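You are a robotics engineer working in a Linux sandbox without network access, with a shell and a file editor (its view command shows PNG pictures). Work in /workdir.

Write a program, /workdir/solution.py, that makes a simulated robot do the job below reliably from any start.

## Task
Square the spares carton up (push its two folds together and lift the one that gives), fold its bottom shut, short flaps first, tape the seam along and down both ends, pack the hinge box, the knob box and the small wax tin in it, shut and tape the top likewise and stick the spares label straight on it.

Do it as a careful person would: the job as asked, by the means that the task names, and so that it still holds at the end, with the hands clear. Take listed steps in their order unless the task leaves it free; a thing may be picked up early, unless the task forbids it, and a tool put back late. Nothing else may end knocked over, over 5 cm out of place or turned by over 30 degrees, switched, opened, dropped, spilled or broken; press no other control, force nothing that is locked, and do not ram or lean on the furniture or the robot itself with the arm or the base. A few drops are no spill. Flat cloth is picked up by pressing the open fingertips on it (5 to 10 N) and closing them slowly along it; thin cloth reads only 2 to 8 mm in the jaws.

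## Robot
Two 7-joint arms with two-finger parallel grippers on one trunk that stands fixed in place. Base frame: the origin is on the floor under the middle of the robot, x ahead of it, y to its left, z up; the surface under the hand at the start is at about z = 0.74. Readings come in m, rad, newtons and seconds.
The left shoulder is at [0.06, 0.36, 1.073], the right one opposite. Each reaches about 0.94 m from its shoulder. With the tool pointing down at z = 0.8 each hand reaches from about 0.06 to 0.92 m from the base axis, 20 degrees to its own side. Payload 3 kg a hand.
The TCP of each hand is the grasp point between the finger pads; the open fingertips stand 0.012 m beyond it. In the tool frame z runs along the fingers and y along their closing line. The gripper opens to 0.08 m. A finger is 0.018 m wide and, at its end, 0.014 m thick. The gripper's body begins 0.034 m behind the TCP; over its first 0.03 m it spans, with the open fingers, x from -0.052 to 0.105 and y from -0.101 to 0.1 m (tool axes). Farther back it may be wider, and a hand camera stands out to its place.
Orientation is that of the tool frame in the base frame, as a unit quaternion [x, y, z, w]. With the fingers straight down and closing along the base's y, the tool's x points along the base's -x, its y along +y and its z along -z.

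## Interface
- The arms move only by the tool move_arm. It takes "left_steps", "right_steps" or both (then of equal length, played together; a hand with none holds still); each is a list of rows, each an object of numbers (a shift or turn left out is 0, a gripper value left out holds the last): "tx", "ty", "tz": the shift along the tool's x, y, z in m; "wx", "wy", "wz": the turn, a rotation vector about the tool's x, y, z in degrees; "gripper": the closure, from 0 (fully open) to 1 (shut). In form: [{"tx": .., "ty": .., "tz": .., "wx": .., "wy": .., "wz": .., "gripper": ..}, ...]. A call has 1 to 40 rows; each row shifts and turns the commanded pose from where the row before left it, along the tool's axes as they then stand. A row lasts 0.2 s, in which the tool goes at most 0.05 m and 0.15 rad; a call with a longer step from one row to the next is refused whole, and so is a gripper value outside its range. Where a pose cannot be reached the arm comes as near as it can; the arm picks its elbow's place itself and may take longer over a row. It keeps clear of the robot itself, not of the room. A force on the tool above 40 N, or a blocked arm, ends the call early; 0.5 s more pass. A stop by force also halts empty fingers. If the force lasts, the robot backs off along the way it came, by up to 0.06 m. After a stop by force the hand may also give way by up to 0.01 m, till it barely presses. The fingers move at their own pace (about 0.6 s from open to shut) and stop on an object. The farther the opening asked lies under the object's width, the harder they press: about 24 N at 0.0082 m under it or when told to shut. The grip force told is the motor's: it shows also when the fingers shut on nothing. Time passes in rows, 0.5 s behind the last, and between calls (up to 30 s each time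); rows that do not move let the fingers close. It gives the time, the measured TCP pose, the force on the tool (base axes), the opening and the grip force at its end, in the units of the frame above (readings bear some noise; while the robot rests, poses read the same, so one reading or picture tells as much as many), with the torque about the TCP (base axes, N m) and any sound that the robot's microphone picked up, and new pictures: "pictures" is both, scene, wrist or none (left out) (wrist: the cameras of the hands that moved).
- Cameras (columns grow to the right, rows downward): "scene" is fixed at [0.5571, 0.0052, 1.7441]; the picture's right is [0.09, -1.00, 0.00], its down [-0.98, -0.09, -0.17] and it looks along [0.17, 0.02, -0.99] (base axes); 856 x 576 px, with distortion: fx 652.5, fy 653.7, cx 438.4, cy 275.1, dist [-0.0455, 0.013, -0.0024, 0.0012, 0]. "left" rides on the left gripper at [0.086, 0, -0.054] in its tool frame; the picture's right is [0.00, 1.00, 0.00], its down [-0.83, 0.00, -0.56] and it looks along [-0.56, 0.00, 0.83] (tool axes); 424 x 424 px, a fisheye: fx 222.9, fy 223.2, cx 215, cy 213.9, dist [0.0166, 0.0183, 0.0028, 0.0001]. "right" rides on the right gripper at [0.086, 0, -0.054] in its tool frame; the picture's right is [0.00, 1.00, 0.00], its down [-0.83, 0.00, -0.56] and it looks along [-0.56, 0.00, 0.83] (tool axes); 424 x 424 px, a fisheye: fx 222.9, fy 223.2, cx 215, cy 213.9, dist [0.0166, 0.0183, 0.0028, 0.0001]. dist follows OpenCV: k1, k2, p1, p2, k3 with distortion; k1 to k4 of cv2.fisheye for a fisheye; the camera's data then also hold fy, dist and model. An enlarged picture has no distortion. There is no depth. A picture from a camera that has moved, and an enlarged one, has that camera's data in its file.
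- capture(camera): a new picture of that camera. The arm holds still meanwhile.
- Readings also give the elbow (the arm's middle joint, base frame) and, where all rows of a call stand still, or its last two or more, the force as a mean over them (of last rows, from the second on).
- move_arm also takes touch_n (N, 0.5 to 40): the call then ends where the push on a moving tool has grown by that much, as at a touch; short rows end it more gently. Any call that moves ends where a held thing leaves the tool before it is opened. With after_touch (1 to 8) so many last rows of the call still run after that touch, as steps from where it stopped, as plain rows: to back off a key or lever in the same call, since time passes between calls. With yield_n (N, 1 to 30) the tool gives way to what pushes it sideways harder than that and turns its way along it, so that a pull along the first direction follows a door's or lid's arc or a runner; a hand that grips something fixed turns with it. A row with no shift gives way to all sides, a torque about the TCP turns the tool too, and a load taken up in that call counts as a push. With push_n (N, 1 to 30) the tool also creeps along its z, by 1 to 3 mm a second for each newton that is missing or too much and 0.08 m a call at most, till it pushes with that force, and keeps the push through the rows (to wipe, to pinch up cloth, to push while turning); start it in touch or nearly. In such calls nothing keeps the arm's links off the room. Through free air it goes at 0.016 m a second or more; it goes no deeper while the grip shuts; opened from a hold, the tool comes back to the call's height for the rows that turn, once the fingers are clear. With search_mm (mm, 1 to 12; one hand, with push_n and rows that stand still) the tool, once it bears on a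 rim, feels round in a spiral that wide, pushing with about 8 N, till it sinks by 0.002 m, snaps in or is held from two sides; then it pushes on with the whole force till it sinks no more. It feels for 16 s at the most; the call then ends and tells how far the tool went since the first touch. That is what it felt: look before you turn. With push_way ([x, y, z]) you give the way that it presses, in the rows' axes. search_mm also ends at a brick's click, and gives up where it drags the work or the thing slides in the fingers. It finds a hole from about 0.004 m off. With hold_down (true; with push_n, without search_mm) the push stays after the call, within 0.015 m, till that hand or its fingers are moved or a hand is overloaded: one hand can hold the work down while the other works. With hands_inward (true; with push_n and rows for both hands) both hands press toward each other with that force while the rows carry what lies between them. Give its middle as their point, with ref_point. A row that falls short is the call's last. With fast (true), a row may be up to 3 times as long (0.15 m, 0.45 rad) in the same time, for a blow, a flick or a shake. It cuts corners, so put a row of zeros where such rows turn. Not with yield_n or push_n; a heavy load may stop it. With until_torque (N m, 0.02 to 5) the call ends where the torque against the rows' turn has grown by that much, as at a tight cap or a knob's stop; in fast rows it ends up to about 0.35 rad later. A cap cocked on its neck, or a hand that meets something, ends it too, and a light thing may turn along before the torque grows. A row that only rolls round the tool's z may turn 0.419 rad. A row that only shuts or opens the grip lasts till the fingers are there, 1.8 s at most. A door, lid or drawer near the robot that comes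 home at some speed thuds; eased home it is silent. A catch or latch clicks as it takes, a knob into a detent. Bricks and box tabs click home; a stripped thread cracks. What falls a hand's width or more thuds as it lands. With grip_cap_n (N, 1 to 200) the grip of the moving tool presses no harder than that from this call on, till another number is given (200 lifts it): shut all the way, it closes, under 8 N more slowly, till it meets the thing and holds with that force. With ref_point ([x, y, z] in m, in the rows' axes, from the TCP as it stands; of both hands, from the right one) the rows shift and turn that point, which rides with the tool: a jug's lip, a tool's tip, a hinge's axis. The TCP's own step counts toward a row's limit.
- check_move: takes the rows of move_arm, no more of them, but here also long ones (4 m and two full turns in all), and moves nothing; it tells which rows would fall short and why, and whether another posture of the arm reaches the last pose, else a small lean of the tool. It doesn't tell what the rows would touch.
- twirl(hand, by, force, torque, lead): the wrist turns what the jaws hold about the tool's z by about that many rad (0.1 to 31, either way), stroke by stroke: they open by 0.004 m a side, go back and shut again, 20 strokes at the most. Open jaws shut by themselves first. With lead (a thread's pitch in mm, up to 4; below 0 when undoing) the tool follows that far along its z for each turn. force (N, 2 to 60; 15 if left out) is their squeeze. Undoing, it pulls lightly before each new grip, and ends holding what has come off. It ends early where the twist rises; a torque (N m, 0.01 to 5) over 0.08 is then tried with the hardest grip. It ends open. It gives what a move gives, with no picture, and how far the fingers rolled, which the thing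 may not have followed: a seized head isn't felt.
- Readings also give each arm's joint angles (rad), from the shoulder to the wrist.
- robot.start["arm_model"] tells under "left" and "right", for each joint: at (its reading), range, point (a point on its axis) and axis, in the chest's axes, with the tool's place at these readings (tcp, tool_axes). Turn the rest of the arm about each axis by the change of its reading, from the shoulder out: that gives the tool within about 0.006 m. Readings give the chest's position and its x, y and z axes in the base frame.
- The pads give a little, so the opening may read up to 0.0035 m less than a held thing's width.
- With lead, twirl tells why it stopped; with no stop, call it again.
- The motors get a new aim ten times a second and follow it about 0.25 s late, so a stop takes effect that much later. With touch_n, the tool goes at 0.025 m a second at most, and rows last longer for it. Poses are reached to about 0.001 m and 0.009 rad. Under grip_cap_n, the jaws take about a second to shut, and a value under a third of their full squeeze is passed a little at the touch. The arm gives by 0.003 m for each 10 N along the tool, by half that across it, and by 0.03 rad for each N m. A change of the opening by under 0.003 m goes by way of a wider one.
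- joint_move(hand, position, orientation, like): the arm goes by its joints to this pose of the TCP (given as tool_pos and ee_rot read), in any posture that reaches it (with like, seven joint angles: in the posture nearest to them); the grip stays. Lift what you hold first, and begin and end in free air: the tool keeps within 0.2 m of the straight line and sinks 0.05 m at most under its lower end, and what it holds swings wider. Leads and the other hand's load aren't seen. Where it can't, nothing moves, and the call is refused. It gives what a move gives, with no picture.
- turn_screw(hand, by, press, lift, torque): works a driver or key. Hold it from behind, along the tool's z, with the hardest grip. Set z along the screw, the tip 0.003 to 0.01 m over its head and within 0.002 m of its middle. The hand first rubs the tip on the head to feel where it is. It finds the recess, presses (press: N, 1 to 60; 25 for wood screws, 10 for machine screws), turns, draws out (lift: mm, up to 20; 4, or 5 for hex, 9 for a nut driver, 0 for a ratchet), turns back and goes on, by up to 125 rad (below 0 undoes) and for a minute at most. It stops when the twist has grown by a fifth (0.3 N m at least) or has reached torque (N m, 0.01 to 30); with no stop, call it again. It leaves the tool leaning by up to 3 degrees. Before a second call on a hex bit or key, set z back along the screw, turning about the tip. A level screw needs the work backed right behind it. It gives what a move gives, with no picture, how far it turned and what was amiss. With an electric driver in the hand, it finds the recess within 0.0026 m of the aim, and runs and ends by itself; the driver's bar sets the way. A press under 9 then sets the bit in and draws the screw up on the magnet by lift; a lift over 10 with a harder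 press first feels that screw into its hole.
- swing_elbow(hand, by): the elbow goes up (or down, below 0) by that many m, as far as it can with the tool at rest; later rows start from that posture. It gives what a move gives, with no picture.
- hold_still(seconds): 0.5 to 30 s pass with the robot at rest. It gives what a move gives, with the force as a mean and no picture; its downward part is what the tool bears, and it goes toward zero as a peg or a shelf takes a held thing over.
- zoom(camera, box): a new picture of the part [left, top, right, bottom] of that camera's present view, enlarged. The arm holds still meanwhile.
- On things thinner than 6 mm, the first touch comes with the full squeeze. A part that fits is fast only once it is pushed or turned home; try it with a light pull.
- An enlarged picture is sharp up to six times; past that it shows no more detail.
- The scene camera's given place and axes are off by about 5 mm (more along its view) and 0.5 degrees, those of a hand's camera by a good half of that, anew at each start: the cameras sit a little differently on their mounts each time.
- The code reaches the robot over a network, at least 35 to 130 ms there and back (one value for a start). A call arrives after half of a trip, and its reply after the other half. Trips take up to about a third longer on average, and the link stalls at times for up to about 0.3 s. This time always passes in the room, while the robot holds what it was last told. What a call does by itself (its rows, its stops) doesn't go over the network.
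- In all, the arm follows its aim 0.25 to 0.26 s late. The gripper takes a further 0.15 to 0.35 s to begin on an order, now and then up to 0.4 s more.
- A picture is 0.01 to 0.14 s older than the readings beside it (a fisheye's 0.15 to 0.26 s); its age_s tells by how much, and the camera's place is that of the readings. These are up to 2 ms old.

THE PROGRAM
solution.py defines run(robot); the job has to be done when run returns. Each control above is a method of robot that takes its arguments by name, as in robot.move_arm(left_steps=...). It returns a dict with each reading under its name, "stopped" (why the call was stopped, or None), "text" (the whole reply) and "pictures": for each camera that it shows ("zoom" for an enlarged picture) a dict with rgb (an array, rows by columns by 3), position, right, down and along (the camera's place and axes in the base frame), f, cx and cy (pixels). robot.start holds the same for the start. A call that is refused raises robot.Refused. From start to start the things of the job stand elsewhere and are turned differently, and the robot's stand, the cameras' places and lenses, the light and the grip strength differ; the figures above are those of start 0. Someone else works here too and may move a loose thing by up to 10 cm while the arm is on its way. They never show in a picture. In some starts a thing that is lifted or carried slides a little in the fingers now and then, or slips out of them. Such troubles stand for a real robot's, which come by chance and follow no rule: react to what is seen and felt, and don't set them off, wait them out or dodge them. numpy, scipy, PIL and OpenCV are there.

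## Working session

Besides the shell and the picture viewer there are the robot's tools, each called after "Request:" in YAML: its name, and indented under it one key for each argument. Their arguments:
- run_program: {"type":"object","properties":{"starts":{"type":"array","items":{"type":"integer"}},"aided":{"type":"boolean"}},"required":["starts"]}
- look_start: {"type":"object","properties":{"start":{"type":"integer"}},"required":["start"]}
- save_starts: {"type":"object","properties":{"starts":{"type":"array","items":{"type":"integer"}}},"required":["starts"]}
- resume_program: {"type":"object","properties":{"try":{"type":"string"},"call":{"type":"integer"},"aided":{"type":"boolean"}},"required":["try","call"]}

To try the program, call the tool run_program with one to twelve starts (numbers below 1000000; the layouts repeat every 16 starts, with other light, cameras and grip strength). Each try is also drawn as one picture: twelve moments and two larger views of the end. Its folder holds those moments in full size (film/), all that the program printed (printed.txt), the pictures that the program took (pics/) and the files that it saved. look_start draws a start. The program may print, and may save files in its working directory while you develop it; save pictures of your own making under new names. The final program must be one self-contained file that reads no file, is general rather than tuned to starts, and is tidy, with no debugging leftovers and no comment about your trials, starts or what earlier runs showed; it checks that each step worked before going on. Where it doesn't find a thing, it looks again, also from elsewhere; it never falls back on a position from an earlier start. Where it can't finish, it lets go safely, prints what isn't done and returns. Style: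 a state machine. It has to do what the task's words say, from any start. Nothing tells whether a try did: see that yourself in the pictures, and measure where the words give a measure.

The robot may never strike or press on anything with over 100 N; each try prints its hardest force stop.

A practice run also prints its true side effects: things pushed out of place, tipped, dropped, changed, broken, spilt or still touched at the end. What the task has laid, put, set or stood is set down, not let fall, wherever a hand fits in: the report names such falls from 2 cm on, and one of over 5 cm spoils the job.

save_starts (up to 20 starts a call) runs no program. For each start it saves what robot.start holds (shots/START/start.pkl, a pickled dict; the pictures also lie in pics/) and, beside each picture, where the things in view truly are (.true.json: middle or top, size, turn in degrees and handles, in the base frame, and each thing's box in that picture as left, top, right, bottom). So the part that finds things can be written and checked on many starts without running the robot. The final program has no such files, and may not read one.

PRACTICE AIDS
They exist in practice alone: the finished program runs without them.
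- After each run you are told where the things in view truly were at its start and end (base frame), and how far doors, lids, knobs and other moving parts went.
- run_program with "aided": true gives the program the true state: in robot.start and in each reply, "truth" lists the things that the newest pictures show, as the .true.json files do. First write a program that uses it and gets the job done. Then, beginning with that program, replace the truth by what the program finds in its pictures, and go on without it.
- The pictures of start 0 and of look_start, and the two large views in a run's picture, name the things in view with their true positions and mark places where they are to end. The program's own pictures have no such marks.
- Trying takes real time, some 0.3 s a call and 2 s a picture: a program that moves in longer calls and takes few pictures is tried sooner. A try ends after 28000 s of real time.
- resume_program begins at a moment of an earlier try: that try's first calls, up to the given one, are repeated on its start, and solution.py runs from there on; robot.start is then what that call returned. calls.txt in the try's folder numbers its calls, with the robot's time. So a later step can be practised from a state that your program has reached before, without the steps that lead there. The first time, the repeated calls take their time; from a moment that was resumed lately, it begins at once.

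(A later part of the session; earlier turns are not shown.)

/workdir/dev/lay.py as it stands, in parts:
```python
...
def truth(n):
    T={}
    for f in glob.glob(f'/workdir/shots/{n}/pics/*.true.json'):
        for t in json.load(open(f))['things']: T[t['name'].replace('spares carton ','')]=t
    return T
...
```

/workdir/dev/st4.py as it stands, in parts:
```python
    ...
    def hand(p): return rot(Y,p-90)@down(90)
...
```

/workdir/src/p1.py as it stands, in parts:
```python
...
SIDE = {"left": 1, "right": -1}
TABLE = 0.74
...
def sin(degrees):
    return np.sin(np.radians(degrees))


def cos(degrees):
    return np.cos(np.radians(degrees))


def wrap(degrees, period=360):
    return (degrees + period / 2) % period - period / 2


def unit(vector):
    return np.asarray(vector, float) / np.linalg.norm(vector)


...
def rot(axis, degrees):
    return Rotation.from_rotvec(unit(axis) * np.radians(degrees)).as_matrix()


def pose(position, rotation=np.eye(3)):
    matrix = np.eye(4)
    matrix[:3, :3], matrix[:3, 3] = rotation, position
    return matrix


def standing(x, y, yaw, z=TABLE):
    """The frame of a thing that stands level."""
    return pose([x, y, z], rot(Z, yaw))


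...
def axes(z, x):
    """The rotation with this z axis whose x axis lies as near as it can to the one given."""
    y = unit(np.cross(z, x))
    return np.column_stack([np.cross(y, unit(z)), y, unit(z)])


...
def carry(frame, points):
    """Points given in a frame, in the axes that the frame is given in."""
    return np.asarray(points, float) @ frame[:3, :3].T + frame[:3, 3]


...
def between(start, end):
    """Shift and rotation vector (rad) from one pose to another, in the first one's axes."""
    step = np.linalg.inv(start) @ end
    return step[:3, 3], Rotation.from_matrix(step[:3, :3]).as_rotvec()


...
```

View /workdir/pics/m.png

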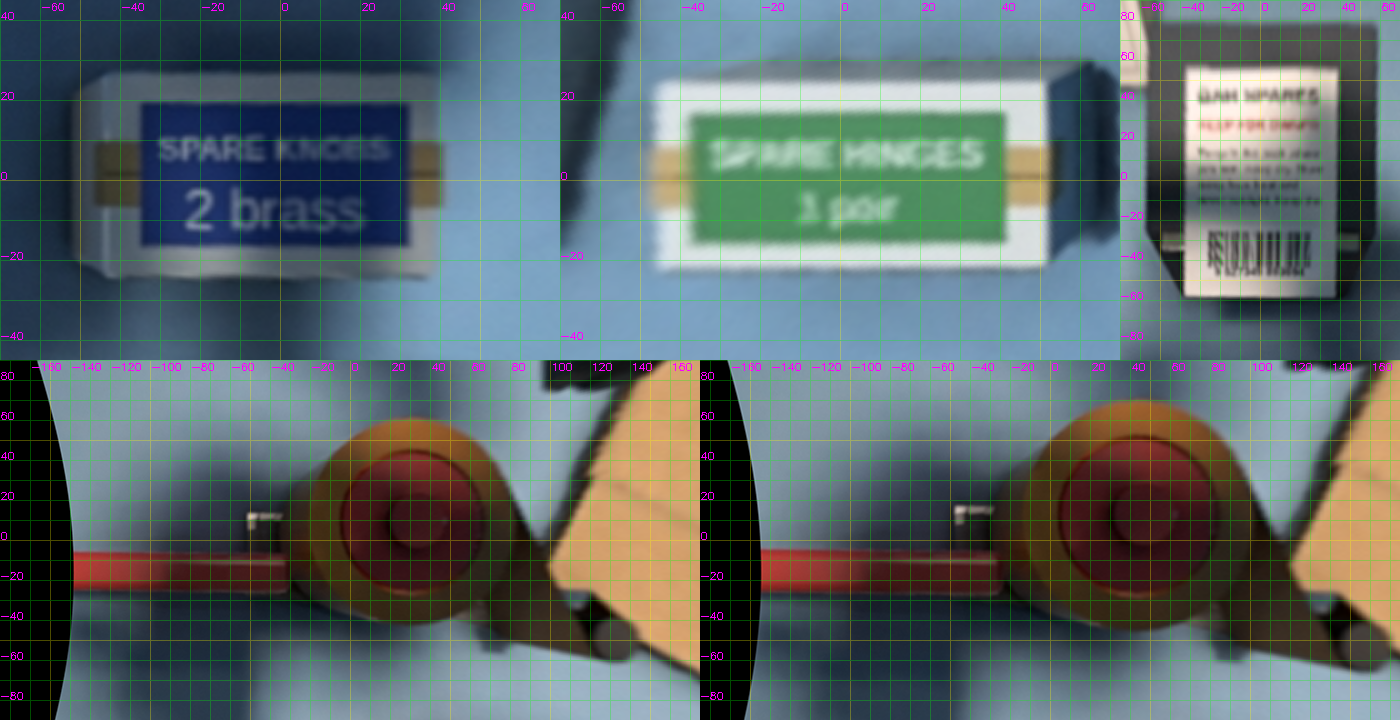

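```bash
cd /workdir/src && cat > p2.py <<'E'
# ---------------------------------------------------------------------------------------------- sight

# Each colour is a measure of the logarithms of red, green and blue: about 1 on it and 0 around it.
COLOURS = {
    "card": lambda r, g, b: (r - b + 0.3) / 0.75,
    "tape": lambda r, g, b: (r - b - 0.55) / 0.4,
    "green": lambda r, g, b: (g - r / 2 - b / 2 - 0.4 * np.maximum(r - b, 0)) / 0.33,
    "blue": lambda r, g, b: (1.5 * b - r / 2 - g - 0.1) / 0.7,
    "yellow": lambda r, g, b: np.minimum((g - r / 2 - b / 2 - 0.08) / 0.35, (r - b) / 0.8),
    "red": lambda r, g, b: (r / 2 + b / 2 - g) / 0.4,
    "white": lambda r, g, b: (r - np.log(70)) / 0.9 - 2 * np.maximum(np.abs(r - b) - 0.3, 0),
}


class View:
    """One picture of a hand's camera. `mount` corrects the camera's stated place (a shift and a turn)."""

    def __init__(self, hand, picture, mount, width):
        self.hand, self.mount, self.picture = hand, mount, picture
        self.position = np.array(picture["position"])
        self.axes = np.column_stack([unit(picture[axis]) for axis in ("right", "down", "along")])
        self.logs = np.log(np.moveaxis(picture["rgb"], 2, 0).astype(np.float32) + 6)
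        self.gap = picture["f"] * np.arctan(width / 0.22) - 10
        self.maps = {}

    def colour(self, name):
        if name not in self.maps:
            self.maps[name] = np.clip(COLOURS[name](*self.logs), -0.2, 1.3).astype(np.float32)
        return self.maps[name]

    def pixels(self, points, mount=None):
        mount = self.mount if mount is None else mount
        rays = (points - self.position) @ self.axes
        x, y, z = np.moveaxis(rays + mount[:3] + np.cross(mount[3:], rays), -1, 0)
        radius = np.hypot(x, y) + 1e-12
        angle = np.arctan2(radius, z)
        scale = angle * np.polyval([*self.picture["dist"][::-1], 1], angle ** 2) / radius
        return np.stack([self.picture["cx"] + self.picture["f"] * scale * x,
                         self.picture["cy"] + self.picture["fy"] * scale * y], -1)

    def shows(self, pixels):
        """Which pixels lie in the picture and clear of the camera's own hand."""
        right, low = np.moveaxis(pixels - [self.picture["cx"], self.picture["cy"]], -1, 0)
        framed = (np.abs(right) < 203) & (low > -208) & (np.hypot(right, low) < 235)
        return framed & ((low < 48) | ((low < 115) & (np.abs(right) < self.gap)))

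    def read(self, colour, pixels):
        pixels = pixels.astype(np.float32)
        return cv2.remap(self.colour(colour), pixels, None, cv2.INTER_LINEAR, borderMode=cv2.BORDER_REPLICATE)

    def outline(self, solids):
        """Spots along the outline of some convex solids: two corners each and the share of the way between."""
        corners = np.concatenate(solids)
        rays = (corners - self.position) @ axes(corners.mean(0) - self.position, self.axes[:, 0])
        flat = (self.picture["f"] * rays[:, :2] / np.maximum(rays[:, 2:], 0.02)).astype(np.float32)
        ends = np.cumsum([0] + [len(solid) for solid in solids])
        hulls = [low + cv2.convexHull(flat[low:high], returnPoints=False).ravel() for low, high in zip(ends, ends[1:])]
        first = np.concatenate(hulls)
        second = np.concatenate([np.roll(hull, -1) for hull in hulls])
        sides = flat[second] - flat[first]
        lengths = np.linalg.norm(sides, axis=1) + 1e-6
        outward = np.column_stack([sides[:, 1], -sides[:, 0]]) / lengths[:, None]
        along = np.interp(np.arange(1, lengths.sum(), 3), np.cumsum([0, *lengths]), range(len(first) + 1))
        side, share = along.astype(int), along % 1
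        beside = flat[first[side]] + share[:, None] * sides[side] + 2.5 * outward[side]
        beyond = beside @ outward.T - np.sum(flat[first] * outward, 1)
        free = np.maximum.reduceat(beyond, np.cumsum([0] + [len(hull) for hull in hulls[:-1]]), 1).min(1) > 0
        return first[side[free]], second[side[free]], share[free, None]

    def match(self, colour, solids, reach):
        """Looks for the colour's edge within `reach` pixels of each spot of the solids' outline."""
        first, second, share = self.outline(solids)
        corners = np.concatenate(solids)
        spots = corners[first] + share * (corners[second] - corners[first])
        pixels = self.pixels(spots)
        ahead = self.pixels(spots + 0.01 * (corners[second] - corners[first])) - pixels
        normals = np.column_stack([ahead[:, 1], -ahead[:, 0]]) / (np.linalg.norm(ahead, axis=1)[:, None] + 1e-9)
        offsets = np.arange(-reach - 1, reach + 2)
        line = self.read(colour, pixels[:, None] + np.arange(-reach - 4, reach + 5)[:, None] * normals[:, None])
        means = (line[:, :-2] + line[:, 1:-1] + line[:, 2:]) / 3
        inside, steps = means[:, :-4], means[:, :-4] - means[:, 4:]
        best = 1 + np.argmax(((inside > 0.45) * steps * np.exp(-0.5 * (offsets / reach) ** 2))[:, 1:-1], 1)
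        row = np.arange(len(best))
        before, peak, after = (steps[row, best + k] for k in (-1, 0, 1))
        offset = offsets[best] + np.clip((after - before) / (2 * np.maximum(2 * peak - before - after, 1e-3)), -1, 1)
        edges = pixels + offset[:, None] * normals
        shown = self.shows(pixels)
        found = shown & self.shows(edges) & (peak > 0.3) & (inside[row, best] > 0.45)
        return Match(first[found], second[found], share[found], edges[found], normals[found], shown.sum(), len(shown))


@dataclass
class Match:
    """Edges found in a picture for spots on an outline, and how many spots were in sight, of how many."""
    first: np.ndarray
    second: np.ndarray
    share: np.ndarray
    edges: np.ndarray
    normals: np.ndarray
    shown: int
    spots: int

    def misses(self, view, corners, mount):
        spots = corners[self.first] + self.share * (corners[self.second] - corners[self.first])
        return np.sum((view.pixels(spots, mount) - self.edges) * self.normals, 1)


def fit(views, colour, model, guess, spread, reaches=(10, 6, 4, 3), aligning=False):
    """Adjusts the numbers of a model (numbers -> convex solids) till its outline lies on the colour's edges.

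    `spread` says how far each number may be from the guess. When aligning, six more numbers for each hand
    follow the model's own: its camera's mount. Returns the numbers and the share of the outline that fits.
    """
    guess, spread = np.array(guess, float), np.array(spread, float)
    own = len(guess) - 12 * aligning

    def misses(numbers):
        corners = np.concatenate(model(numbers[:own]))
        mounts = dict(zip(SIDE, numbers[own:].reshape(-1, 6)))
        return np.concatenate([match.misses(view, corners, mounts.get(view.hand))
                               for view, match in zip(views, matches)])

    numbers = guess.copy()
    for reach in reaches:
        matches = [view.match(colour, model(numbers[:own]), reach) for view in views]
        miss = misses(numbers)
        slopes = np.column_stack([(misses(numbers + nudge) - miss) * 100 for nudge in np.diag(spread / 100)])
        change = np.zeros(len(guess))
        for scale in reach * np.array([1, 0.5, 0.3, 0.2]):
            weights = 0.3 / (1 + ((miss + slopes @ change) / scale) ** 2) ** 2
            change = -np.linalg.solve(slopes.T * weights @ slopes + np.eye(len(guess)),
                                      slopes.T * weights @ miss + (numbers - guess) / spread)
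        numbers += change * spread
    shown = max(sum(match.shown for match in matches), 0.5 * min(match.spots for match in matches), 1)
    return numbers, np.sum(np.abs(misses(numbers)) < 1.5) / shown


def block(xs, ys, zs):
    return np.array(list(product(xs, ys, zs)), float)


def drum(x, y, radius, zs):
    return np.array([[x + radius * cos(angle), y + radius * sin(angle), z] for angle in range(0, 360, 15) for z in zs])


@dataclass(frozen=True)
class Thing:
    """Something that lies level on the table, known by the solids in it that have one colour."""
    name: str
    colour: str
    solids: tuple
    yaws: range
    size: tuple = ()

    def model(self, place):
        frame = standing(*place)
        return [carry(frame, solid) for solid in self.solids]

    def fit(self, views, place, reaches=(8, 5, 3, 3)):
        return fit(views, self.colour, self.model, place, [0.02, 0.02, 10], reaches)

    def search(self, views):
        """The best place (x, y, yaw) anywhere on the table, and how well it fits."""
        guesses = [place for view in views for place in self.candidates(view)]
        return max((self.fit(views, place) for place in guesses), key=lambda result: result[1])

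    def candidates(self, view):
        """The places where a stencil of the thing best fits the view, spread out as a map of the table."""
        corners = np.concatenate(self.solids)
        radius = np.linalg.norm(corners[:, :2], axis=1).max()
        cell = max(0.003, radius / 35)
        xs, ys = np.meshgrid(np.arange(0.38, 1.15, cell), np.arange(-0.8, 0.8, cell))
        pixels = view.pixels(np.stack([xs, ys, np.full_like(xs, TABLE + corners[:, 2].max())], -1))
        chart = np.where(view.shows(pixels), view.read(self.colour, pixels), np.float32(0.3))
        half = int(radius / cell) + 4
        responses = []
        for yaw in self.yaws:
            stencil = np.zeros((2 * half + 1,) * 2, np.float32)
            for solid in self.solids:
                cells = np.rint((solid @ rot(Z, yaw).T)[:, :2] / cell + half).astype(np.int32)
                cv2.fillConvexPoly(stencil, cv2.convexHull(cells), 1)
            border = cv2.dilate(stencil, np.ones((5, 5))) - stencil
            responses.append(cv2.filter2D(chart, -1, stencil / stencil.sum() - border / border.sum()))
        best, turned = np.max(responses, 0), np.argmax(responses, 0)
        for _ in range(2):
            top = np.unravel_index(np.argmax(best), best.shape)
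            yield np.array([xs[top], ys[top], self.yaws[turned[top]]])
            best[np.hypot(xs - xs[top], ys - ys[top]) < radius] = -1


def printed_box(name, colour, length, width, height):
    """A small box, known by the coloured patch on its lid."""
    patch = block((-0.4 * length, 0.4 * length), (-0.35 * width, 0.35 * width), [height])
    return Thing(name, colour, (patch,), range(0, 180, 15), (length, width, height))


HINGES = printed_box("hinge box", "green", 0.1, 0.048, 0.03)
KNOBS = printed_box("knob box", "blue", 0.085, 0.052, 0.036)
TIN = Thing("small wax tin", "yellow", (drum(0, 0, 0.028, (0.002, 0.034)),), range(1), (0.056, 0.056, 0.034))
ITEMS = (HINGES, KNOBS, TIN)
GUN = Thing("tape gun", "red", (block((-0.1535, -0.03), (-0.027, -0.007), (0.018, 0.04)),
                                drum(0.037, 0.008, 0.037, [0.054])), range(0, 360, 10))
LABEL = Thing("spares label", "white", (block((-0.038, 0.038), (-0.057, 0.057), [0.075]),), range(-170, 0, 10))
FLAT = Thing("flat carton", "card", (block((-0.131, 0.131), (-0.03, 0.19), (0.001, 0.0035)),
                                     block((-0.127, 0.127), (-0.19, 0.19), (0.004, 0.009)),
                                     block((-0.131, 0.131), (-0.19, 0.03), (0.009, 0.012))), range(-60, 61, 6))

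# The opened carton: inside half sizes, board and flaps. Its frame has x along the seam and the front wall at -y.
HALF_LENGTH, HALF_WIDTH, BOARD, FLAP = 0.11, 0.08, 0.0035, 0.08


@dataclass(frozen=True)
class Carton:
    """The opened carton: `lying` on its front wall, standing `inverted` on its top flaps, or `upright`.

    `shear` is the angle at its corners. The flaps that are uppermost (when lying, those toward the robot)
    are at 0 in line with their walls and at 90 when shut; `ends` are the short ones at -x and +x.
    """
    posture: str
    x: float
    y: float
    yaw: float
    shear: float = 90
    front: float = 0
    back: float = 0
    ends: tuple = (0, 0)

    @property
    def frame(self):
        level = standing(self.x, self.y, self.yaw)
        if self.posture != "lying":
            return level
        return level @ pose([0.131, 0, BOARD + HALF_WIDTH * sin(self.shear)], axes(-X, -Y))

    @property
    def long_hinge(self):
        return 0.103 if self.posture == "upright" else 0.182

    @property
    def short_hinge(self):
        return self.long_hinge - 0.0035

    @property
    def top(self):
        return self.long_hinge + BOARD / 2

    def numbers(self):
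        return [self.x, self.y, self.yaw, self.shear, self.front, self.back, *self.ends]

    def adjusted(self, numbers):
        return Carton(self.posture, *numbers[:6], tuple(numbers[6:]))

    def solids(self):
        across = np.array([cos(self.shear), sin(self.shear), 0])
        plates = [(-HALF_WIDTH * across, X, HALF_LENGTH, self.long_hinge, self.front),
                  (HALF_WIDTH * across, -X, HALF_LENGTH, self.long_hinge, self.back),
                  (-HALF_LENGTH * X, -across, HALF_WIDTH, self.short_hinge, self.ends[0]),
                  (HALF_LENGTH * X, across, HALF_WIDTH, self.short_hinge, self.ends[1])]
        solids = []
        for middle, along, half, hinge, fold in plates:
            out = np.cross(along, Z)
            wall = block((-half - 0.002, half + 0.002), (0, BOARD), (self.long_hinge - hinge, hinge))
            flap = block((0.002 - half, half - 0.002), (-BOARD / 2, BOARD / 2), (0, FLAP)) @ rot(X, fold).T
            solids += [middle + solid @ [along, out, Z] for solid in (wall, flap + [0, BOARD / 2, hinge])]
        if self.posture == "upright":
            solids.append(block((-HALF_LENGTH, HALF_LENGTH), (-HALF_WIDTH, HALF_WIDTH), (0, 0.007)))
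        frame = self.frame
        return [carry(frame, solid) for solid in solids]

    def fit(self, views):
        """The carton that best fits the views, starting from this one, and how well it fits."""
        numbers, score = fit(views, "card", lambda numbers: self.adjusted(numbers).solids(), self.numbers(),
                             [0.03, 0.03, 10, 8, 12, 12, 10, 10], (18, 14, 10, 7, 5, 3, 3))
        return self.adjusted(numbers), score


E
cat > ../dev/v1.py <<'E'
import sys,json,glob,time
exec(open('/workdir/src/p1.py').read()+open('/workdir/src/p2.py').read())
np.set_printoptions(precision=1,suppress=True,linewidth=170)
def load(f,mount=None,width=.08):
    p=json.load(open(f+'.json')); p['rgb']=cv2.imread(f+'.png')[:,:,::-1].copy(); h=f.split('_')[-1]
    return View(h,p,np.zeros(6) if mount is None else mount[h],width)
def err(p,t,per=360): return np.r_[(p[:2]-t[:2])*1000,wrap(p[2]-t[2],per)]
def draw(v,colour,solids,reach=3,s=2,crop=None):
    im=cv2.resize(v.picture['rgb'],None,fx=s,fy=s,interpolation=cv2.INTER_CUBIC); f,g,sh=v.outline(solids); c=np.concatenate(solids)
    px=v.pixels(c[f]+sh*(c[g]-c[f]))
    for p in px: cv2.circle(im,tuple(np.int32((p+.5)*s)),1,(255,0,255),-1)
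    for p in v.match(colour,solids,reach).edges: cv2.circle(im,tuple(np.int32((p+.5)*s)),1,(0,255,0),-1)
    if crop:
        m=np.int32(np.clip((px.min(0)+px.max(0))/2*s-crop/2,0,424*s-crop)); im=im[m[1]:m[1]+crop,m[0]:m[0]+crop]
    return im
def save(ims,cols):
    ims=ims+[0*ims[0]]*(-len(ims)%cols)
    cv2.imwrite('/workdir/pics/m.png',np.vstack([np.hstack(ims[i:i+cols]) for i in range(0,len(ims),cols)])[:,:,::-1])
if __name__=='__main__':
  for d in sorted(glob.glob('/workdir/runs/028*')):
    T=json.load(open(d+'/truth.json')); M={h:np.zeros(6) for h in SIDE}
    V={k:[load(f'{d}/pics/{k:03d}_{h}',M) for h in SIDE] for k in (2,5,8,10,13)}
    i=T['spares carton inside']; c=np.array(i['top'])+rot(Z,i['yaw']+90)@[.045,-.08,0]; ft=np.array([c[0],c[1],i['yaw']+90])
    t0=time.time(); p,s=FLAT.search(V[2]); print(d[-8:],'flat',err(p,ft),'%.2f %.1fs'%(s,time.time()-t0),end=' ')
    n,s=fit(V[2]+V[5]+V[8],'card',FLAT.model,[*p,*[0]*12],[.02,.02,5]+([.002]*3+[.004]*3)*2,(6,4,3,3),True)
    print('cal',err(n,ft),'%.2f'%s,n[3:]*1000)
    for h,m in zip(SIDE,n[3:].reshape(2,6)): M[h][:]=m
    for th,nm,per,more in ((HINGES,'hinge box',180,[(13,0)]),(KNOBS,'knob box',180,[(10,0)]),(TIN,'small wax tin',1e-9,[]),(GUN,'red tape gun',360,[(10,1)]),(LABEL,'spares label',360,[(13,1)])):
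        t=np.array([*T[nm]['centre'][:2],T[nm]['yaw']]); t0=time.time(); p,s=th.search(V[2]); o=f'   {nm[:5]} {err(p,t,per)} {s:.2f} {time.time()-t0:.1f}s'
        for k,j in more: q,s=th.fit([V[k][j]],p); o+=f' near {err(q,t,per)} {s:.2f}'
        print(o)
E
cd ../dev; python3 v1.py
```

```text
8_start0 flat [-1.   0.1  0.3] 0.67 0.4s cal [0.3 0.3 0.3] 0.75 [-0.6 -0.1 -2.8  0.7 -0.7 -0.3  0.7  0.7 -1.   1.   1.4  2.7]
   hinge [ 0.1 -0.2  0.3] 1.00 0.7s near [-0.5  0.1  0.5] 0.97
   knob  [ 0.1 -0.2  0.5] 0.97 0.7s near [-0.8  0.6  0.4] 1.00
   small [-6.2  2.1  0. ] 0.44 0.3s
   red t [-1.4 -1.1  1. ] 0.92 0.8s near [ 0.3 -2.9  0.4] 0.84
   spare [-4.5 -0.1 -0. ] 0.64 1.1s near [-0.4 -0.6 -0.1] 0.99
start111 flat [-2.5 -2.5  0.1] 0.60 0.4s cal [-0.8 -1.2  0.1] 0.70 [-1.8 -0.1 -0.  -0.2 -2.7 -5.3  0.  -1.   0.3  1.4 -1.3 -1.3]
   hinge [ 0.1 -0.7  1.6] 0.87 0.5s near [ 0.3 -1.7  0.6] 0.95
   knob  [-0.6 -1.4  1. ] 0.88 0.5s near [-1.7 -1.3  0.3] 0.86
   small [-6.9  0.6  0. ] 0.49 0.3s
   red t [-0.8 -0.5  0.3] 0.85 0.6s near [-1.8 -2.   0.1] 0.90
   spare [-3.5  1.1 -0.1] 0.78 0.8s near [-0.3  0.5 -0.3] 0.79
_start18 flat [-273.8 -371.5  -11.4] 0.49 0.4s cal [-275.1 -370.5  -11.1] 0.20 [ 0.   0.   0.   0.   0.   0.  -1.   0.5  0.3 -1.3 -2.4  0.2]
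   hinge [-5.3 -7.  -0.6] 0.93 0.5s near [-2.1  0.   0.4] 0.62
   knob  [-2.7 -2.8 -0.8] 0.66 0.7s near [-2.2  1.4 -0.1] 0.87
   small [-5.3 -1.2 -0. ] 0.59 0.3s
   red t [-2.9 -0.7  1.1] 0.94 0.6s near [-1.8 -1.7  1.1] 0.80
   spare [-1.9  0.2 -0.4] 0.79 0.8s near [-2.   0.3 -0.4] 0.89
_start37 flat [-1.6 -3.8  0.5] 0.73 0.4s cal [-0.4 -0.8 -0. ] 0.74 [-2.2 -0.8 -0.5  1.8 -2.7 -1.1 -1.5  2.1 -0.6 -2.2 -2.4 -3.1]
   hinge [ 0.7 -1.7 -1.4] 0.93 0.5s near [ 0.1 -1.1 -0.1] 0.95
   knob  [ 0.6 -0.7 -0.3] 0.97 0.5s near [-0.3 -0.1 -0.2] 0.93
   small [ 4.3 -3.3 -0. ] 0.50 0.3s
   red t [-1.7 -0.3  1.5] 0.96 0.6s near [-0.  -2.3  0.4] 0.91
   spare [-3.9  0.5  0.8] 0.78 0.8s near [-0.8 -0.1 -0. ] 0.99
_start54 flat [-1.7 -1.1 -0.2] 0.69 0.4s cal [-1.2  0.  -0.5] 0.69 [-0.5 -0.  -0.8  1.6  1.1 -2.5 -1.3  0.2 -1.9  0.1 -1.  -1.4]
   hinge [-1.7  0.1 -0.8] 1.00 0.6s near [0.7 0.6 0.4] 0.95
   knob  [ 0.2  1.  -1.3] 0.98 0.6s near [-0.1  1.8 -0.3] 0.99
   small [ 3.8 -3.   0. ] 0.50 0.2s
   red t [-1.   1.   0.6] 0.95 0.7s near [-1.5 -1.9  0.4] 0.90
   spare [-2.6  1.5 -0.8] 0.93 1.0s near [-0.9  1.2 -0.3] 0.74
_start77 flat [-353.7  262.6  -10.2] 0.57 0.4s cal [-349.6  266.4   -9.4] 0.28 [-2.6 -1.5 -0.3  3.  -6.  -0.8 -0.  -0.  -0.   0.   0.  -0. ]
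   hinge [-0.1  0.9  0.1] 0.87 0.6s near [ 1.2 -0.7 -0.2] 0.97
   knob  [-0.2  0.3  1.6] 0.75 0.6s near [-0.3 -1.6 -0. ] 1.00
   small [-1.6 -2.1 -0. ] 0.44 0.2s
   red t [-5.3  2.4  0.4] 0.91 0.7s near [-2.3 -4.7  0.6] 0.83
   spare [-7.1  3.2 -0.2] 1.00 0.8s near [-4.   1.1  0.1] 0.81
```

```bash
cd /workdir/dev; cat > v2.py <<'E'
from v1 import *
ims=[]
for n,ks in ((54,((2,'left'),(8,'right'))),(77,((2,'right'),)),(18,((2,'left'),))):
    d=f'/workdir/runs/028_start{n}'; T=json.load(open(d+'/truth.json'))
    i=T['spares carton inside']; c=np.array(i['top'])+rot(Z,i['yaw']+90)@[.045,-.08,0]; ft=np.array([c[0],c[1],i['yaw']+90])
    for k,h in ks:
        v=load(f'{d}/pics/{k:03d}_{h}'); p,s=FLAT.fit([v],ft); print(n,k,err(p,ft),s,[ (c.round(2)) for c in FLAT.candidates(v)])
        ims.append(draw(v,'card',FLAT.model(p),crop=420))
d='/workdir/runs/028_start54'; T=json.load(open(d+'/truth.json')); t=[*T['small wax tin']['centre'][:2],0]
for k in (2,13):
    v=load(f'{d}/pics/{k:03d}_left'); ims.append(draw(v,'yellow',TIN.model(t),s=8,crop=420))
    v.picture['rgb']=np.dstack([np.uint8(np.clip(v.colour('yellow')*200,0,255))]*3); ims.append(draw(v,'yellow',TIN.model(t),s=8,crop=420))
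save(ims,4)
E
python3 v2.py
```

```text
54 2 [-1.3 -0.6 -0.2] 0.7854889589905363 [array([  0.7,  -0. , -12. ]), array([ 1.1, -0.1, 60. ])]
54 8 [ 0.1 -1.5 -0.4] 0.717948717948718 [array([  0.7,  -0. , -12. ]), array([  1.1,   0.1, -12. ])]
77 2 [-5.5  3.9  0.1] 0.7546666666666667 [array([ 0.7, -0.1, 12. ]), array([ 0.4, -0.3,  0. ])]
18 2 [-4.8 -3.6  0.4] 0.3621867881548975 [array([ 0.6,  0.2, 12. ]), array([1.1, 0.1, 6. ])]
```

View /workdir/pics/m.png

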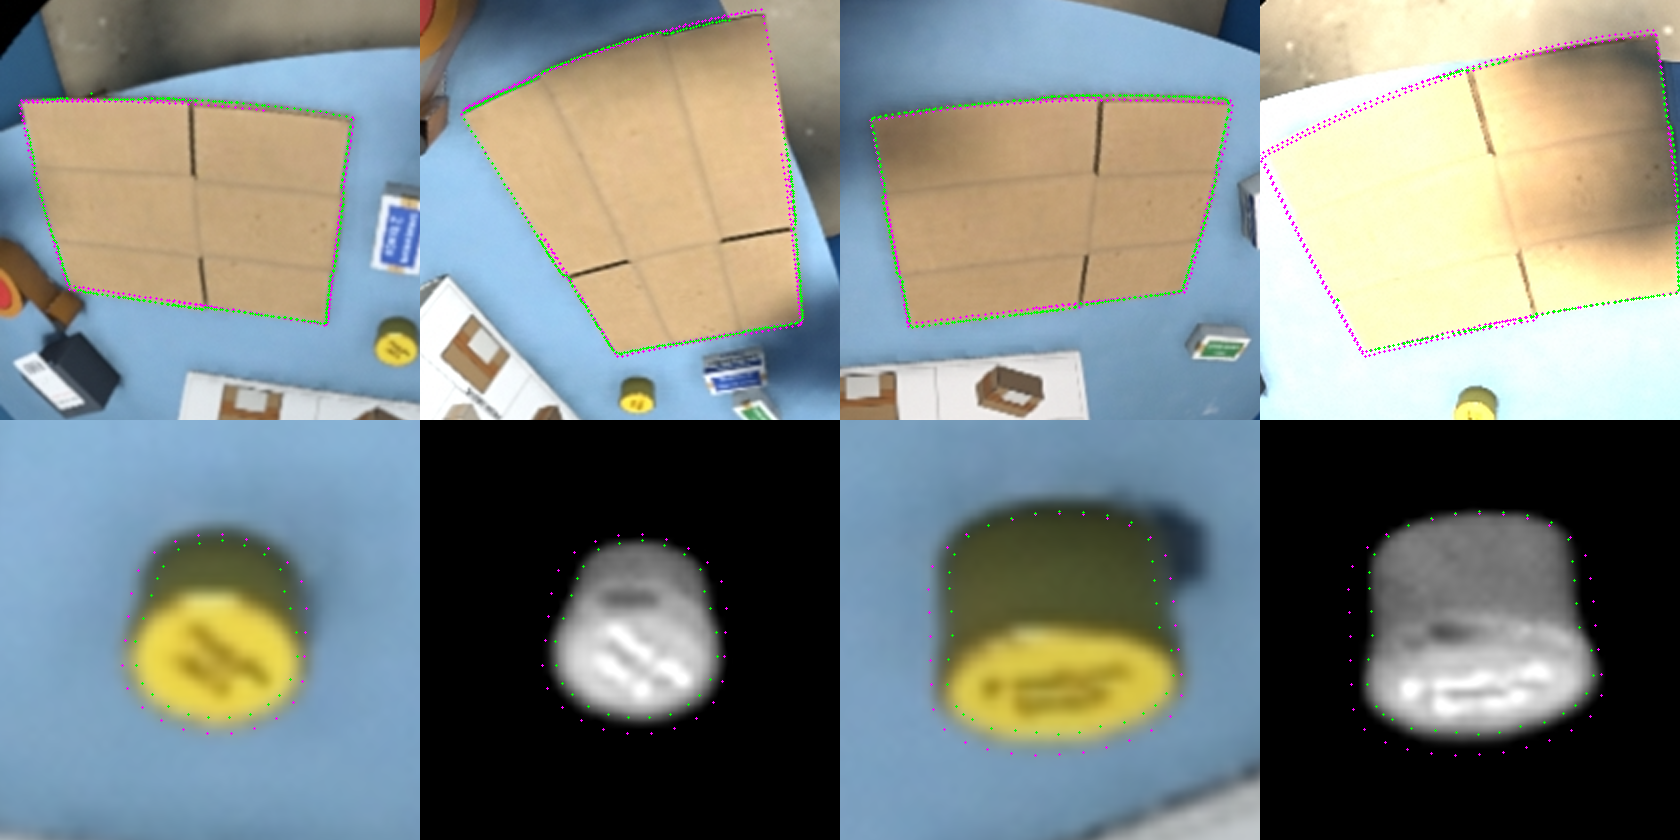

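```bash
cd /workdir/src && python3 - <<'E'
s=open('p2.py').read()
a=s.index('# Each colour is'); b=s.index('class View')
s=s[:a]+'''# Each colour has a measure of the logarithms of red, green and blue, about 1 on it and 0 around it, that tells
# it apart in any light, and weights for the plain values, which put its edges in the right place.
COLOURS = {
    "card": (lambda r, g, b: (r - b + 0.3) / 0.75, (1, 0, -1)),
    "tape": (lambda r, g, b: (r - b - 0.55) / 0.4, (1, 0, -1)),
    "green": (lambda r, g, b: (g - 0.7 * r - 0.3 * b - 0.3 * np.maximum(r - b, 0)) / 0.35, (-1.5, 1, -0.3)),
    "blue": (lambda r, g, b: (1.5 * b - r / 2 - g - 0.1) / 0.7, (-1, -0.7, 1)),
    "yellow": (lambda r, g, b: np.minimum((g - r / 2 - b / 2) / 0.35, (r - b + 0.2) / 0.8), (0.5, 0.5, -1)),
    "red": (lambda r, g, b: (r / 2 + b / 2 - g) / 0.4, (0.7, -1, 0.3)),
    "white": (lambda r, g, b: (r - np.log(70)) / 0.9 - 2 * np.maximum(np.abs(r - b) - 0.3, 0), (1, 0, 0)),
}


'''+s[b:]
s=s.replace('''        self.logs = np.log(np.moveaxis(picture["rgb"], 2, 0).astype(np.float32) + 6)
''','''        self.rgb = np.asarray(picture["rgb"], np.float32)
''')
s=s.replace('''            self.maps[name] = np.clip(COLOURS[name](*self.logs), -0.2, 1.3).astype(np.float32)
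''','''            measure, weights = COLOURS[name]
            likeness = np.clip(measure(*np.log(np.moveaxis(self.rgb, 2, 0) + 6)), -0.2, 1.3)
            self.maps[name] = np.dstack([likeness, self.rgb @ weights]).astype(np.float32)
''')
s=s.replace('''        pixels = pixels.astype(np.float32)
        return cv2.remap(self.colour(colour), pixels, None, cv2.INTER_LINEAR, borderMode=cv2.BORDER_REPLICATE)
''','''        """A colour's likeness and its plain weighted value at a grid of pixels."""
        grid = pixels.astype(np.float32)
        values = cv2.remap(self.colour(colour), grid, None, cv2.INTER_LINEAR, borderMode=cv2.BORDER_REPLICATE)
        return np.moveaxis(values, 2, 0)
''')
a=s.index('        offsets = np.arange(-reach - 1'); b=s.index('        return Match(')
s=s[:a]+'''        offsets = np.arange(-reach - 1, reach + 2)
        lines = self.read(colour, pixels[:, None] + np.arange(-reach - 4, reach + 5)[:, None] * normals[:, None])
        means = (lines[..., :-2] + lines[..., 1:-1] + lines[..., 2:]) / 3
        inside, (drop, steps) = means[0, :, :-4], means[..., :-4] - means[..., 4:]
        merit = (inside > 0.4) * np.clip(drop, 0, 0.5) * np.sqrt(np.maximum(steps, 0))
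        peaks = (steps[:, 1:-1] >= steps[:, :-2]) & (steps[:, 1:-1] > steps[:, 2:])
        merit = merit[:, 1:-1] * peaks * np.exp(-0.5 * (offsets[1:-1] / reach) ** 2)
        row, best = np.arange(len(merit)), 1 + np.argmax(merit, 1)
        before, peak, after = (steps[row, best + k] for k in (-1, 0, 1))
        offset = offsets[best] + np.clip((after - before) / (2 * np.maximum(2 * peak - before - after, 1e-3)), -1, 1)
        edges = pixels + offset[:, None] * normals
        shown = self.shows(pixels)
        found = shown & self.shows(edges) & (merit.max(1) > 0) & (drop[row, best] > 0.15) & (peak > 12)
'''+s[b:]
s=s.replace("view.read(self.colour, pixels), np","view.read(self.colour, pixels)[0], np").replace("0.5 * min(match.spots","0.8 * min(match.spots").replace("np.arange(0.38, 1.15, cell)","np.arange(0.36, 1.15, cell)")
s=s.replace('''        best, turned = np.max(responses, 0), np.argmax(responses, 0)
''','''        best, turned = np.where(xs > 0.5, np.max(responses, 0), -1), np.argmax(responses, 0)
''')
open('p2.py','w').write(s)
E
cd ../dev; python3 v1.py
```

```text
8_start0 flat [-1.   0.2  0.3] 0.66 0.4s cal [0.4 0.5 0.2] 0.74 [-0.7 -0.1 -3.   0.7 -0.2 -0.5  0.6  0.9 -1.   1.1  1.3  2.6]
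   hinge [ 0.  -0.6  0.5] 1.00 0.6s near [-0.6  0.4  0.2] 0.97
   knob  [-0.1 -0.5  0.7] 0.97 0.7s near [-0.7  0.5  0.3] 1.00
   small [ 0.3 -2.8 -0. ] 0.82 0.3s
   red t [-1.4 -0.9  1. ] 0.83 0.7s near [ 0.3 -4.5  0.2] 0.62
   spare [-2.9 -1.  -0.1] 1.00 1.0s near [-0.3 -0.8 -0.4] 0.99
start111 flat [-2.4 -2.5  0.1] 0.58 0.4s cal [-0.8 -0.8  0. ] 0.70 [-1.9  0.2  0.1  0.  -2.7 -5.2  0.3 -0.5 -0.   1.5 -1.7 -1.8]
   hinge [-0.7 -0.6  1.6] 0.85 0.6s near [-0.2 -1.1  0.4] 0.95
   knob  [-1.1 -1.5  1.3] 0.92 0.6s near [-1.4 -1.1 -0.1] 1.00
   small [-1.  -0.6  0. ] 0.84 0.3s
   red t [-2.  -0.5  1.2] 0.81 0.8s near [-0.9 -3.3 -0.4] 0.92
   spare [-3.1 -0.2 -0.4] 1.00 1.1s near [-0.5  0.1 -0.5] 0.78
_start18 flat [-4.7 -1.1  0.4] 0.53 0.4s cal [-1.2 -0.6 -0.6] 0.63 [-0.6 -2.4  0.8  4.1 -1.5  1.2 -0.9  2.5 -3.5 -0.7 -2.5  4.3]
   hinge [-0.3 -3.5 -0.5] 0.93 0.7s near [-0.1 -2.   0.3] 0.97
   knob  [ 0.3 -0.6 -0.7] 0.72 0.6s near [-1.1 -1.5  0.1] 1.00
   small [-0.8 -2.9 -0. ] 0.89 0.2s
   red t [-2.1 -0.8  1.3] 0.86 0.7s near [-1.4 -3.5  1.2] 0.78
   spare [-2.5 -1.2 -0. ] 0.96 1.1s near [-1.3 -0.2 -0.4] 0.98
_start37 flat [-1.6 -3.8  0.5] 0.71 0.5s cal [-0.4 -0.5  0. ] 0.69 [-1.9 -0.8 -0.2  1.7 -3.1 -0.7 -1.5  2.3 -0.8 -2.2 -2.8 -3. ]
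   hinge [ 1.2 -1.5 -2.6] 0.78 0.7s near [-0.3 -0.6 -0.3] 0.95
   knob  [-0.6 -0.9 -0.6] 0.97 0.7s near [-0.5 -0.2 -0.3] 0.98
   small [ 0.8 -2.4  0. ] 0.88 0.3s
   red t [-1.7 -0.6  1.8] 0.82 0.8s near [-0.4 -3.3  0.4] 0.82
   spare [-2.9 -0.4  0. ] 1.00 1.1s near [-0.5 -0.4 -0.3] 1.00
_start54 flat [-1.9 -0.2 -0.4] 0.75 0.5s cal [-1.2  0.5 -0.6] 0.73 [-0.4 -0.1 -1.3  1.4  1.4 -2.8 -1.1  0.6 -2.4  0.3 -1.6 -1.5]
   hinge [-1.6 -0.2 -1.4] 1.00 0.7s near [0.2 0.6 0. ] 0.98
   knob  [-0.3  1.  -1. ] 0.94 0.7s near [ 0.   1.6 -0.3] 0.99
   small [-1.  -1.1  0. ] 0.87 0.3s
   red t [-1.5  1.7  0.7] 0.96 0.8s near [-1.9 -3.   0.4] 0.77
   spare [-1.6  1.  -1.1] 1.00 1.0s near [-0.8  1.  -0.2] 0.74
_start77 flat [-5.1  1.4  0.2] 0.55 0.4s cal [-0.3 -0.   0.2] 0.69 [-1.8 -0.5 -2.6  2.4 -4.5 -0.3  1.  -0.8 -3.3  4.3  2.4  0.7]
   hinge [-0.5 -1.1  2.3] 0.91 0.6s near [-0.1 -1.1 -0.3] 0.97
   knob  [-0.6 -0.5  1.7] 0.94 0.7s near [-0.4 -0.6  0.1] 1.00
   small [-1.4 -3.1 -0. ] 0.56 0.2s
   red t [-1.6  0.6  1.3] 0.79 0.8s near [-0.4 -3.3  0.2] 0.80
   spare [-2.5  0.5 -0.5] 1.00 1.1s near [-0.3 -0.7 -0. ] 0.82
```

Request:
save_starts:
  starts: [116,117,118,119,120,121,122,123,124,125,126,127,128,129,130,131,132,133,134,135]

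```text
shots/116: start.pkl, pics/000_scene.true.json, pics/000_right.true.json, pics/000_left.true.json
shots/117: start.pkl, pics/000_scene.true.json, pics/000_right.true.json, pics/000_left.true.json
shots/118: start.pkl, pics/000_scene.true.json, pics/000_right.true.json, pics/000_left.true.json
shots/119: start.pkl, pics/000_scene.true.json, pics/000_right.true.json, pics/000_left.true.json
shots/120: start.pkl, pics/000_scene.true.json, pics/000_right.true.json, pics/000_left.true.json
shots/121: start.pkl, pics/000_scene.true.json, pics/000_right.true.json, pics/000_left.true.json
shots/122: start.pkl, pics/000_scene.true.json, pics/000_right.true.json, pics/000_left.true.json
shots/123: start.pkl, pics/000_scene.true.json, pics/000_right.true.json, pics/000_left.true.json
shots/124: start.pkl, pics/000_scene.true.json, pics/000_right.true.json, pics/000_left.true.json
shots/125: start.pkl, pics/000_scene.true.json, pics/000_right.true.json, pics/000_left.true.json
shots/126: start.pkl, pics/000_scene.true.json, pics/000_right.true.json, pics/000_left.true.json
shots/127: start.pkl, pics/000_scene.true.json, pics/000_right.true.json, pics/000_left.true.json
shots/128: start.pkl, pics/000_scene.true.json, pics/000_right.true.json, pics/000_left.true.json
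shots/129: start.pkl, pics/000_scene.true.json, pics/000_right.true.json, pics/000_left.true.json
shots/130: start.pkl, pics/000_scene.true.json, pics/000_right.true.json, pics/000_left.true.json
shots/131: start.pkl, pics/000_scene.true.json, pics/000_right.true.json, pics/000_left.true.json
shots/132: start.pkl, pics/000_scene.true.json, pics/000_right.true.json, pics/000_left.true.json
shots/133: start.pkl, pics/000_scene.true.json, pics/000_right.true.json, pics/000_left.true.json
shots/134: start.pkl, pics/000_scene.true.json, pics/000_right.true.json, pics/000_left.true.json
shots/135: start.pkl, pics/000_scene.true.json, pics/000_right.true.json, pics/000_left.true.json
```

```bash
cd /workdir/dev; cat > v3.py <<'E'
from v1 import *
S=[]
for d in sorted(glob.glob('/workdir/shots/*')):
    for h in SIDE:
        im=cv2.imread(f'{d}/pics/000_{h}.png')[:,:,::-1]; c=im[60:260,60:360].reshape(-1,3)
        S.append((np.percentile(c.max(1),70),(c.max(1)>252).mean(),d,h,im))
S.sort(key=lambda s:s[0]+100*s[1]); print([(int(s[0]),round(s[1],2)) for s in S])
save([cv2.resize(s[4],(280,280)) for s in S[:5]+S[-5:]],5)
# flat model alternatives
mods={'full':FLAT.solids,
'top':(block((-0.131,0.131),(-0.03,0.19),[0.0035]),block((-0.127,0.127),(0.03,0.19),[0.009]),block((-0.131,0.131),(-0.19,0.03),[0.012])),
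'top2':(block((-0.127,0.127),(0.03,0.19),[0.009]),block((-0.131,0.131),(-0.19,0.03),[0.012])),
'mid':(block((-0.128,0.128),(0.03,0.19),[0.004,0.009]),block((-0.131,0.131),(-0.19,0.03),[0.008,0.012]))}
for nm,so in mods.items():
  th=replace(FLAT,solids=so); E=[];MM=[]
  for d in sorted(glob.glob('/workdir/runs/028*')):
    T=json.load(open(d+'/truth.json')); V=[load(f'{d}/pics/{k:03d}_{h}') for h in SIDE for k in (2,5,8)]
    i=T['spares carton inside']; c=np.array(i['top'])+rot(Z,i['yaw']+90)@[.045,-.08,0]; ft=np.array([c[0],c[1],i['yaw']+90])
    n,s=fit(V,'card',th.model,[*ft,*[0]*12],[.02,.02,5]+([.002]*3+[.004]*3)*2,(6,4,3,3),True); E.append([*err(n,ft),s*100]); MM+=[n[3:9]*1000,n[9:]*1000]
  print(nm,np.mean(E,0),np.std(E,0),np.mean(MM,0),np.std(MM,0))
E
python3 v3.py
```

```text
[(158, np.float64(0.0)), (161, np.float64(0.0)), (161, np.float64(0.0)), (173, np.float64(0.0)), (174, np.float64(0.0)), (174, np.float64(0.0)), (175, np.float64(0.0)), (175, np.float64(0.0)), (176, np.float64(0.0)), (176, np.float64(0.0)), (176, np.float64(0.0)), (178, np.float64(0.0)), (180, np.float64(0.0)), (180, np.float64(0.0)), (181, np.float64(0.0)), (183, np.float64(0.0)), (183, np.float64(0.0)), (188, np.float64(0.01)), (189, np.float64(0.0)), (189, np.float64(0.0)), (189, np.float64(0.01)), (190, np.float64(0.0)), (191, np.float64(0.0)), (191, np.float64(0.01)), (192, np.float64(0.0)), (193, np.float64(0.0)), (193, np.float64(0.0)), (193, np.float64(0.0)), (195, np.float64(0.0)), (195, np.float64(0.0)), (195, np.float64(0.01)), (197, np.float64(0.01)), (198, np.float64(0.0)), (198, np.float64(0.01)), (199, np.float64(0.0)), (200, np.float64(0.0)), (200, np.float64(0.0)), (200, np.float64(0.0)), (201, np.float64(0.0)), (201, np.float64(0.0)), (202, np.float64(0.01)), (203, np.float64(0.0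)), (204, np.float64(0.0)), (207, np.float64(0.0)), (208, np.float64(0.01)), (208, np.float64(0.01)), (209, np.float64(0.01)), (209, np.float64(0.01)), (213, np.float64(0.0)), (215, np.float64(0.0)), (215, np.float64(0.0)), (215, np.float64(0.0)), (213, np.float64(0.05)), (218, np.float64(0.02)), (220, np.float64(0.01)), (222, np.float64(0.01)), (223, np.float64(0.01)), (222, np.float64(0.02)), (224, np.float64(0.0)), (225, np.float64(0.0)), (226, np.float64(0.01)), (225, np.float64(0.04)), (229, np.float64(0.0)), (231, np.float64(0.02)), (228, np.float64(0.06)), (226, np.float64(0.09)), (233, np.float64(0.04)), (226, np.float64(0.12)), (232, np.float64(0.1)), (242, np.float64(0.07)), (238, np.float64(0.12)), (243, np.float64(0.21))]
full [-0.6 -0.2 -0.1 69.7] [0.5 0.5 0.3 3.7] [-0.7  0.1 -1.4  1.2 -1.3 -0.6] [1.  1.3 1.4 1.7 2.  2.5]
top [-0.5 -0.6 -0.1 80.6] [0.6 0.4 0.3 5.2] [-0.8 -0.3 -1.7  1.4 -1.  -0.8] [1.  1.3 1.5 2.  1.9 2.7]
top2 [-0.3 -0.5 -0.2 75.5] [0.5 0.3 0.4 3.2] [-0.6 -0.2 -1.7  2.1 -1.2 -0.6] [1.  1.2 1.3 1.8 1.7 2.3]
mid [-0.8 -0.3  0.2 82.7] [0.5 0.4 0.4 4.1] [-0.9 -0.1 -1.6  1.7 -1.4 -0.1] [1.2 1.2 1.3 1.8 2.1 2.3]
```

View /workdir/pics/m.png

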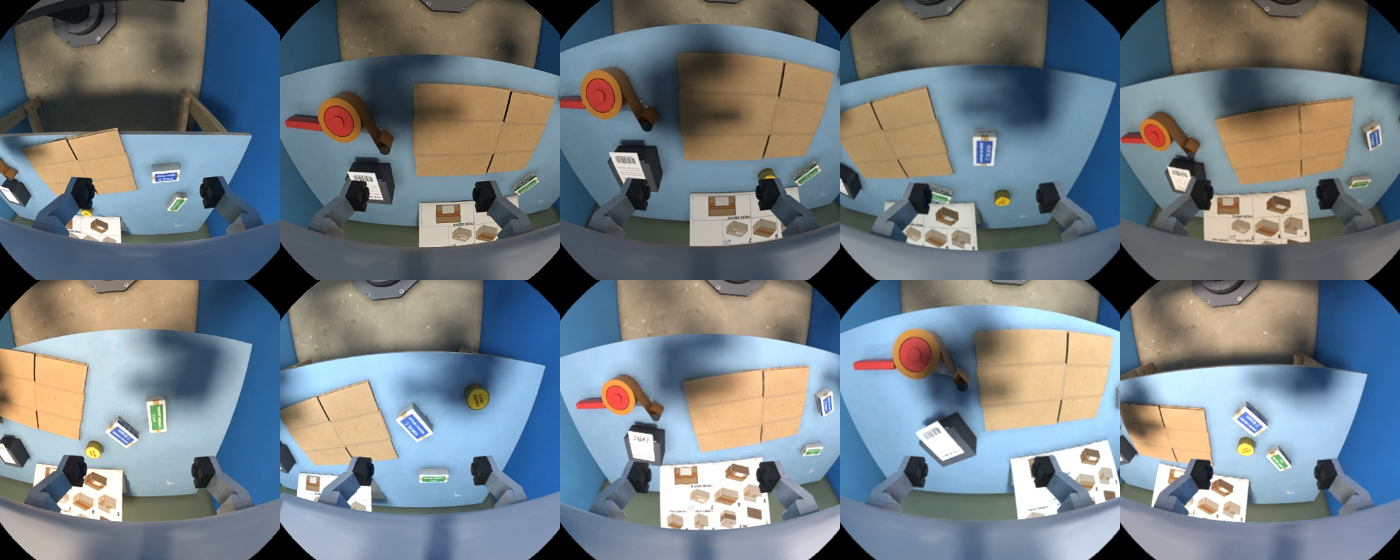

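```bash
cd /workdir/src; python3 - <<'E'
s=open('p2.py').read()
s=s.replace('''        return np.stack([self.picture["cx"] + self.picture["f"] * scale * x,
                         self.picture["cy"] + self.picture["fy"] * scale * y], -1)''','''        return self.centre + np.stack([self.picture["f"] * scale * x, self.picture["fy"] * scale * y], -1)''')
s=s.replace('''pixels - [self.picture["cx"], self.picture["cy"]]''','pixels - self.centre')
s=s.replace('''        self.rgb =''','''        self.centre = np.array([picture["cx"], picture["cy"]]) - 0.5
        self.rgb =''')
a=s.index('FLAT = '); b=s.index('# The opened carton')
s=s[:a]+'''FLAT = Thing("flat carton", "card", (block((-0.1285, 0.1285), (0.03, 0.191), (0.004, 0.009)),
                                     block((-0.1315, 0.1315), (-0.191, 0.03), (0.008, 0.0125))), range(-60, 61, 6))

'''+s[b:]
s=s.replace("0.037, [0.054])","0.037, [0.052])")
open('p2.py','w').write(s)
E
cd ../dev; cat > v4.py <<'E'
from v1 import *
E={};MM=[]
for d in sorted(glob.glob('/workdir/runs/028*')):
    T=json.load(open(d+'/truth.json')); M={h:np.zeros(6) for h in SIDE}
    V={k:[load(f'{d}/pics/{k:03d}_{h}',M) for h in SIDE] for k in (0,2,5,8,10,13)}
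    print(d[-8:],[[int(np.median(V[k][j].rgb[60:260,60:360].mean(2))) for k in V] for j in (0,1)])
    i=T['spares carton inside']; c=np.array(i['top'])+rot(Z,i['yaw']+90)@[.045,-.08,0]; ft=np.array([c[0],c[1],i['yaw']+90])
    n,s=fit(V[2]+V[5]+V[8],'card',FLAT.model,[*ft,*[0]*12],[.02,.02,5]+([.002]*3+[.004]*3)*2,(6,4,3,3),True); E.setdefault('flat',[]).append([*err(n,ft),s*100]); MM+=[n[3:9]*1000,n[9:]*1000]
    for h,m in zip(SIDE,n[3:].reshape(2,6)): M[h][:]=m
    for th,nm,per,more in ((HINGES,'hinge box',180,[(13,0)]),(KNOBS,'knob box',180,[(10,0)]),(TIN,'small wax tin',1e-9,[]),(GUN,'red tape gun',360,[(10,1)]),(LABEL,'spares label',360,[(13,1)])):
        t=np.array([*T[nm]['centre'][:2],T[nm]['yaw']]); p,s=th.search(V[2]); E.setdefault(nm,[]).append([*err(p,t,per),s*100])
        for k,j in more: q,s=th.fit([V[k][j]],p); E.setdefault(nm+' near',[]).append([*err(q,t,per),s*100])
for k,e in E.items(): print(k,np.mean(e,0),np.std(e,0))
print(np.mean(MM,0),np.std(MM,0))
E
python3 v4.py
```

```text
8_start0 [[152, 163, 146, 154, 100, 167], [160, 172, 137, 182, 80, 173]]
start111 [[115, 144, 127, 141, 73, 156], [124, 143, 131, 147, 72, 140]]
_start18 [[189, 239, 221, 231, 125, 232], [147, 151, 136, 157, 64, 145]]
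_start37 [[164, 177, 141, 172, 131, 152], [161, 178, 137, 184, 75, 161]]
_start54 [[115, 158, 140, 140, 84, 151], [146, 170, 144, 180, 75, 150]]
_start77 [[101, 149, 135, 144, 83, 143], [140, 151, 127, 158, 63, 131]]
flat [-0.7 -0.1  0.2 80.1] [0.5 0.5 0.4 4.8]
hinge box [ 0.9 -0.6  0.  91.4] [0.9 0.6 1.5 7.5]
hinge box near [ 0.1 -0.8  0.1 98.7] [0.4 1.1 0.2 0.6]
knob box [ 0.3  0.   0.  88.7] [0.5 0.7 0.9 7.9]
knob box near [-0.5 -0.4 -0.  99.6] [0.8 1.3 0.2 0.6]
small wax tin [ 1.2 -0.5 -0.  80.4] [ 1.5  1.8  0.  10.4]
red tape gun [ 0.1 -1.4  1.1 84.5] [0.8 0.8 0.2 5.4]
red tape gun near [-0.7 -0.3  0.7 71.7] [0.9 0.6 0.4 5.1]
spares label [-0.7 -0.2 -0.3 99.2] [0.9 0.7 0.3 1.3]
spares label near [-0.6 -0.4 -0.2 88.3] [ 0.4  0.6  0.1 10.9]
[-0.4 -0.4 -0.1  0.9 -0.6  0.4] [1.3 1.2 1.3 1.8 2.2 2.6]
```

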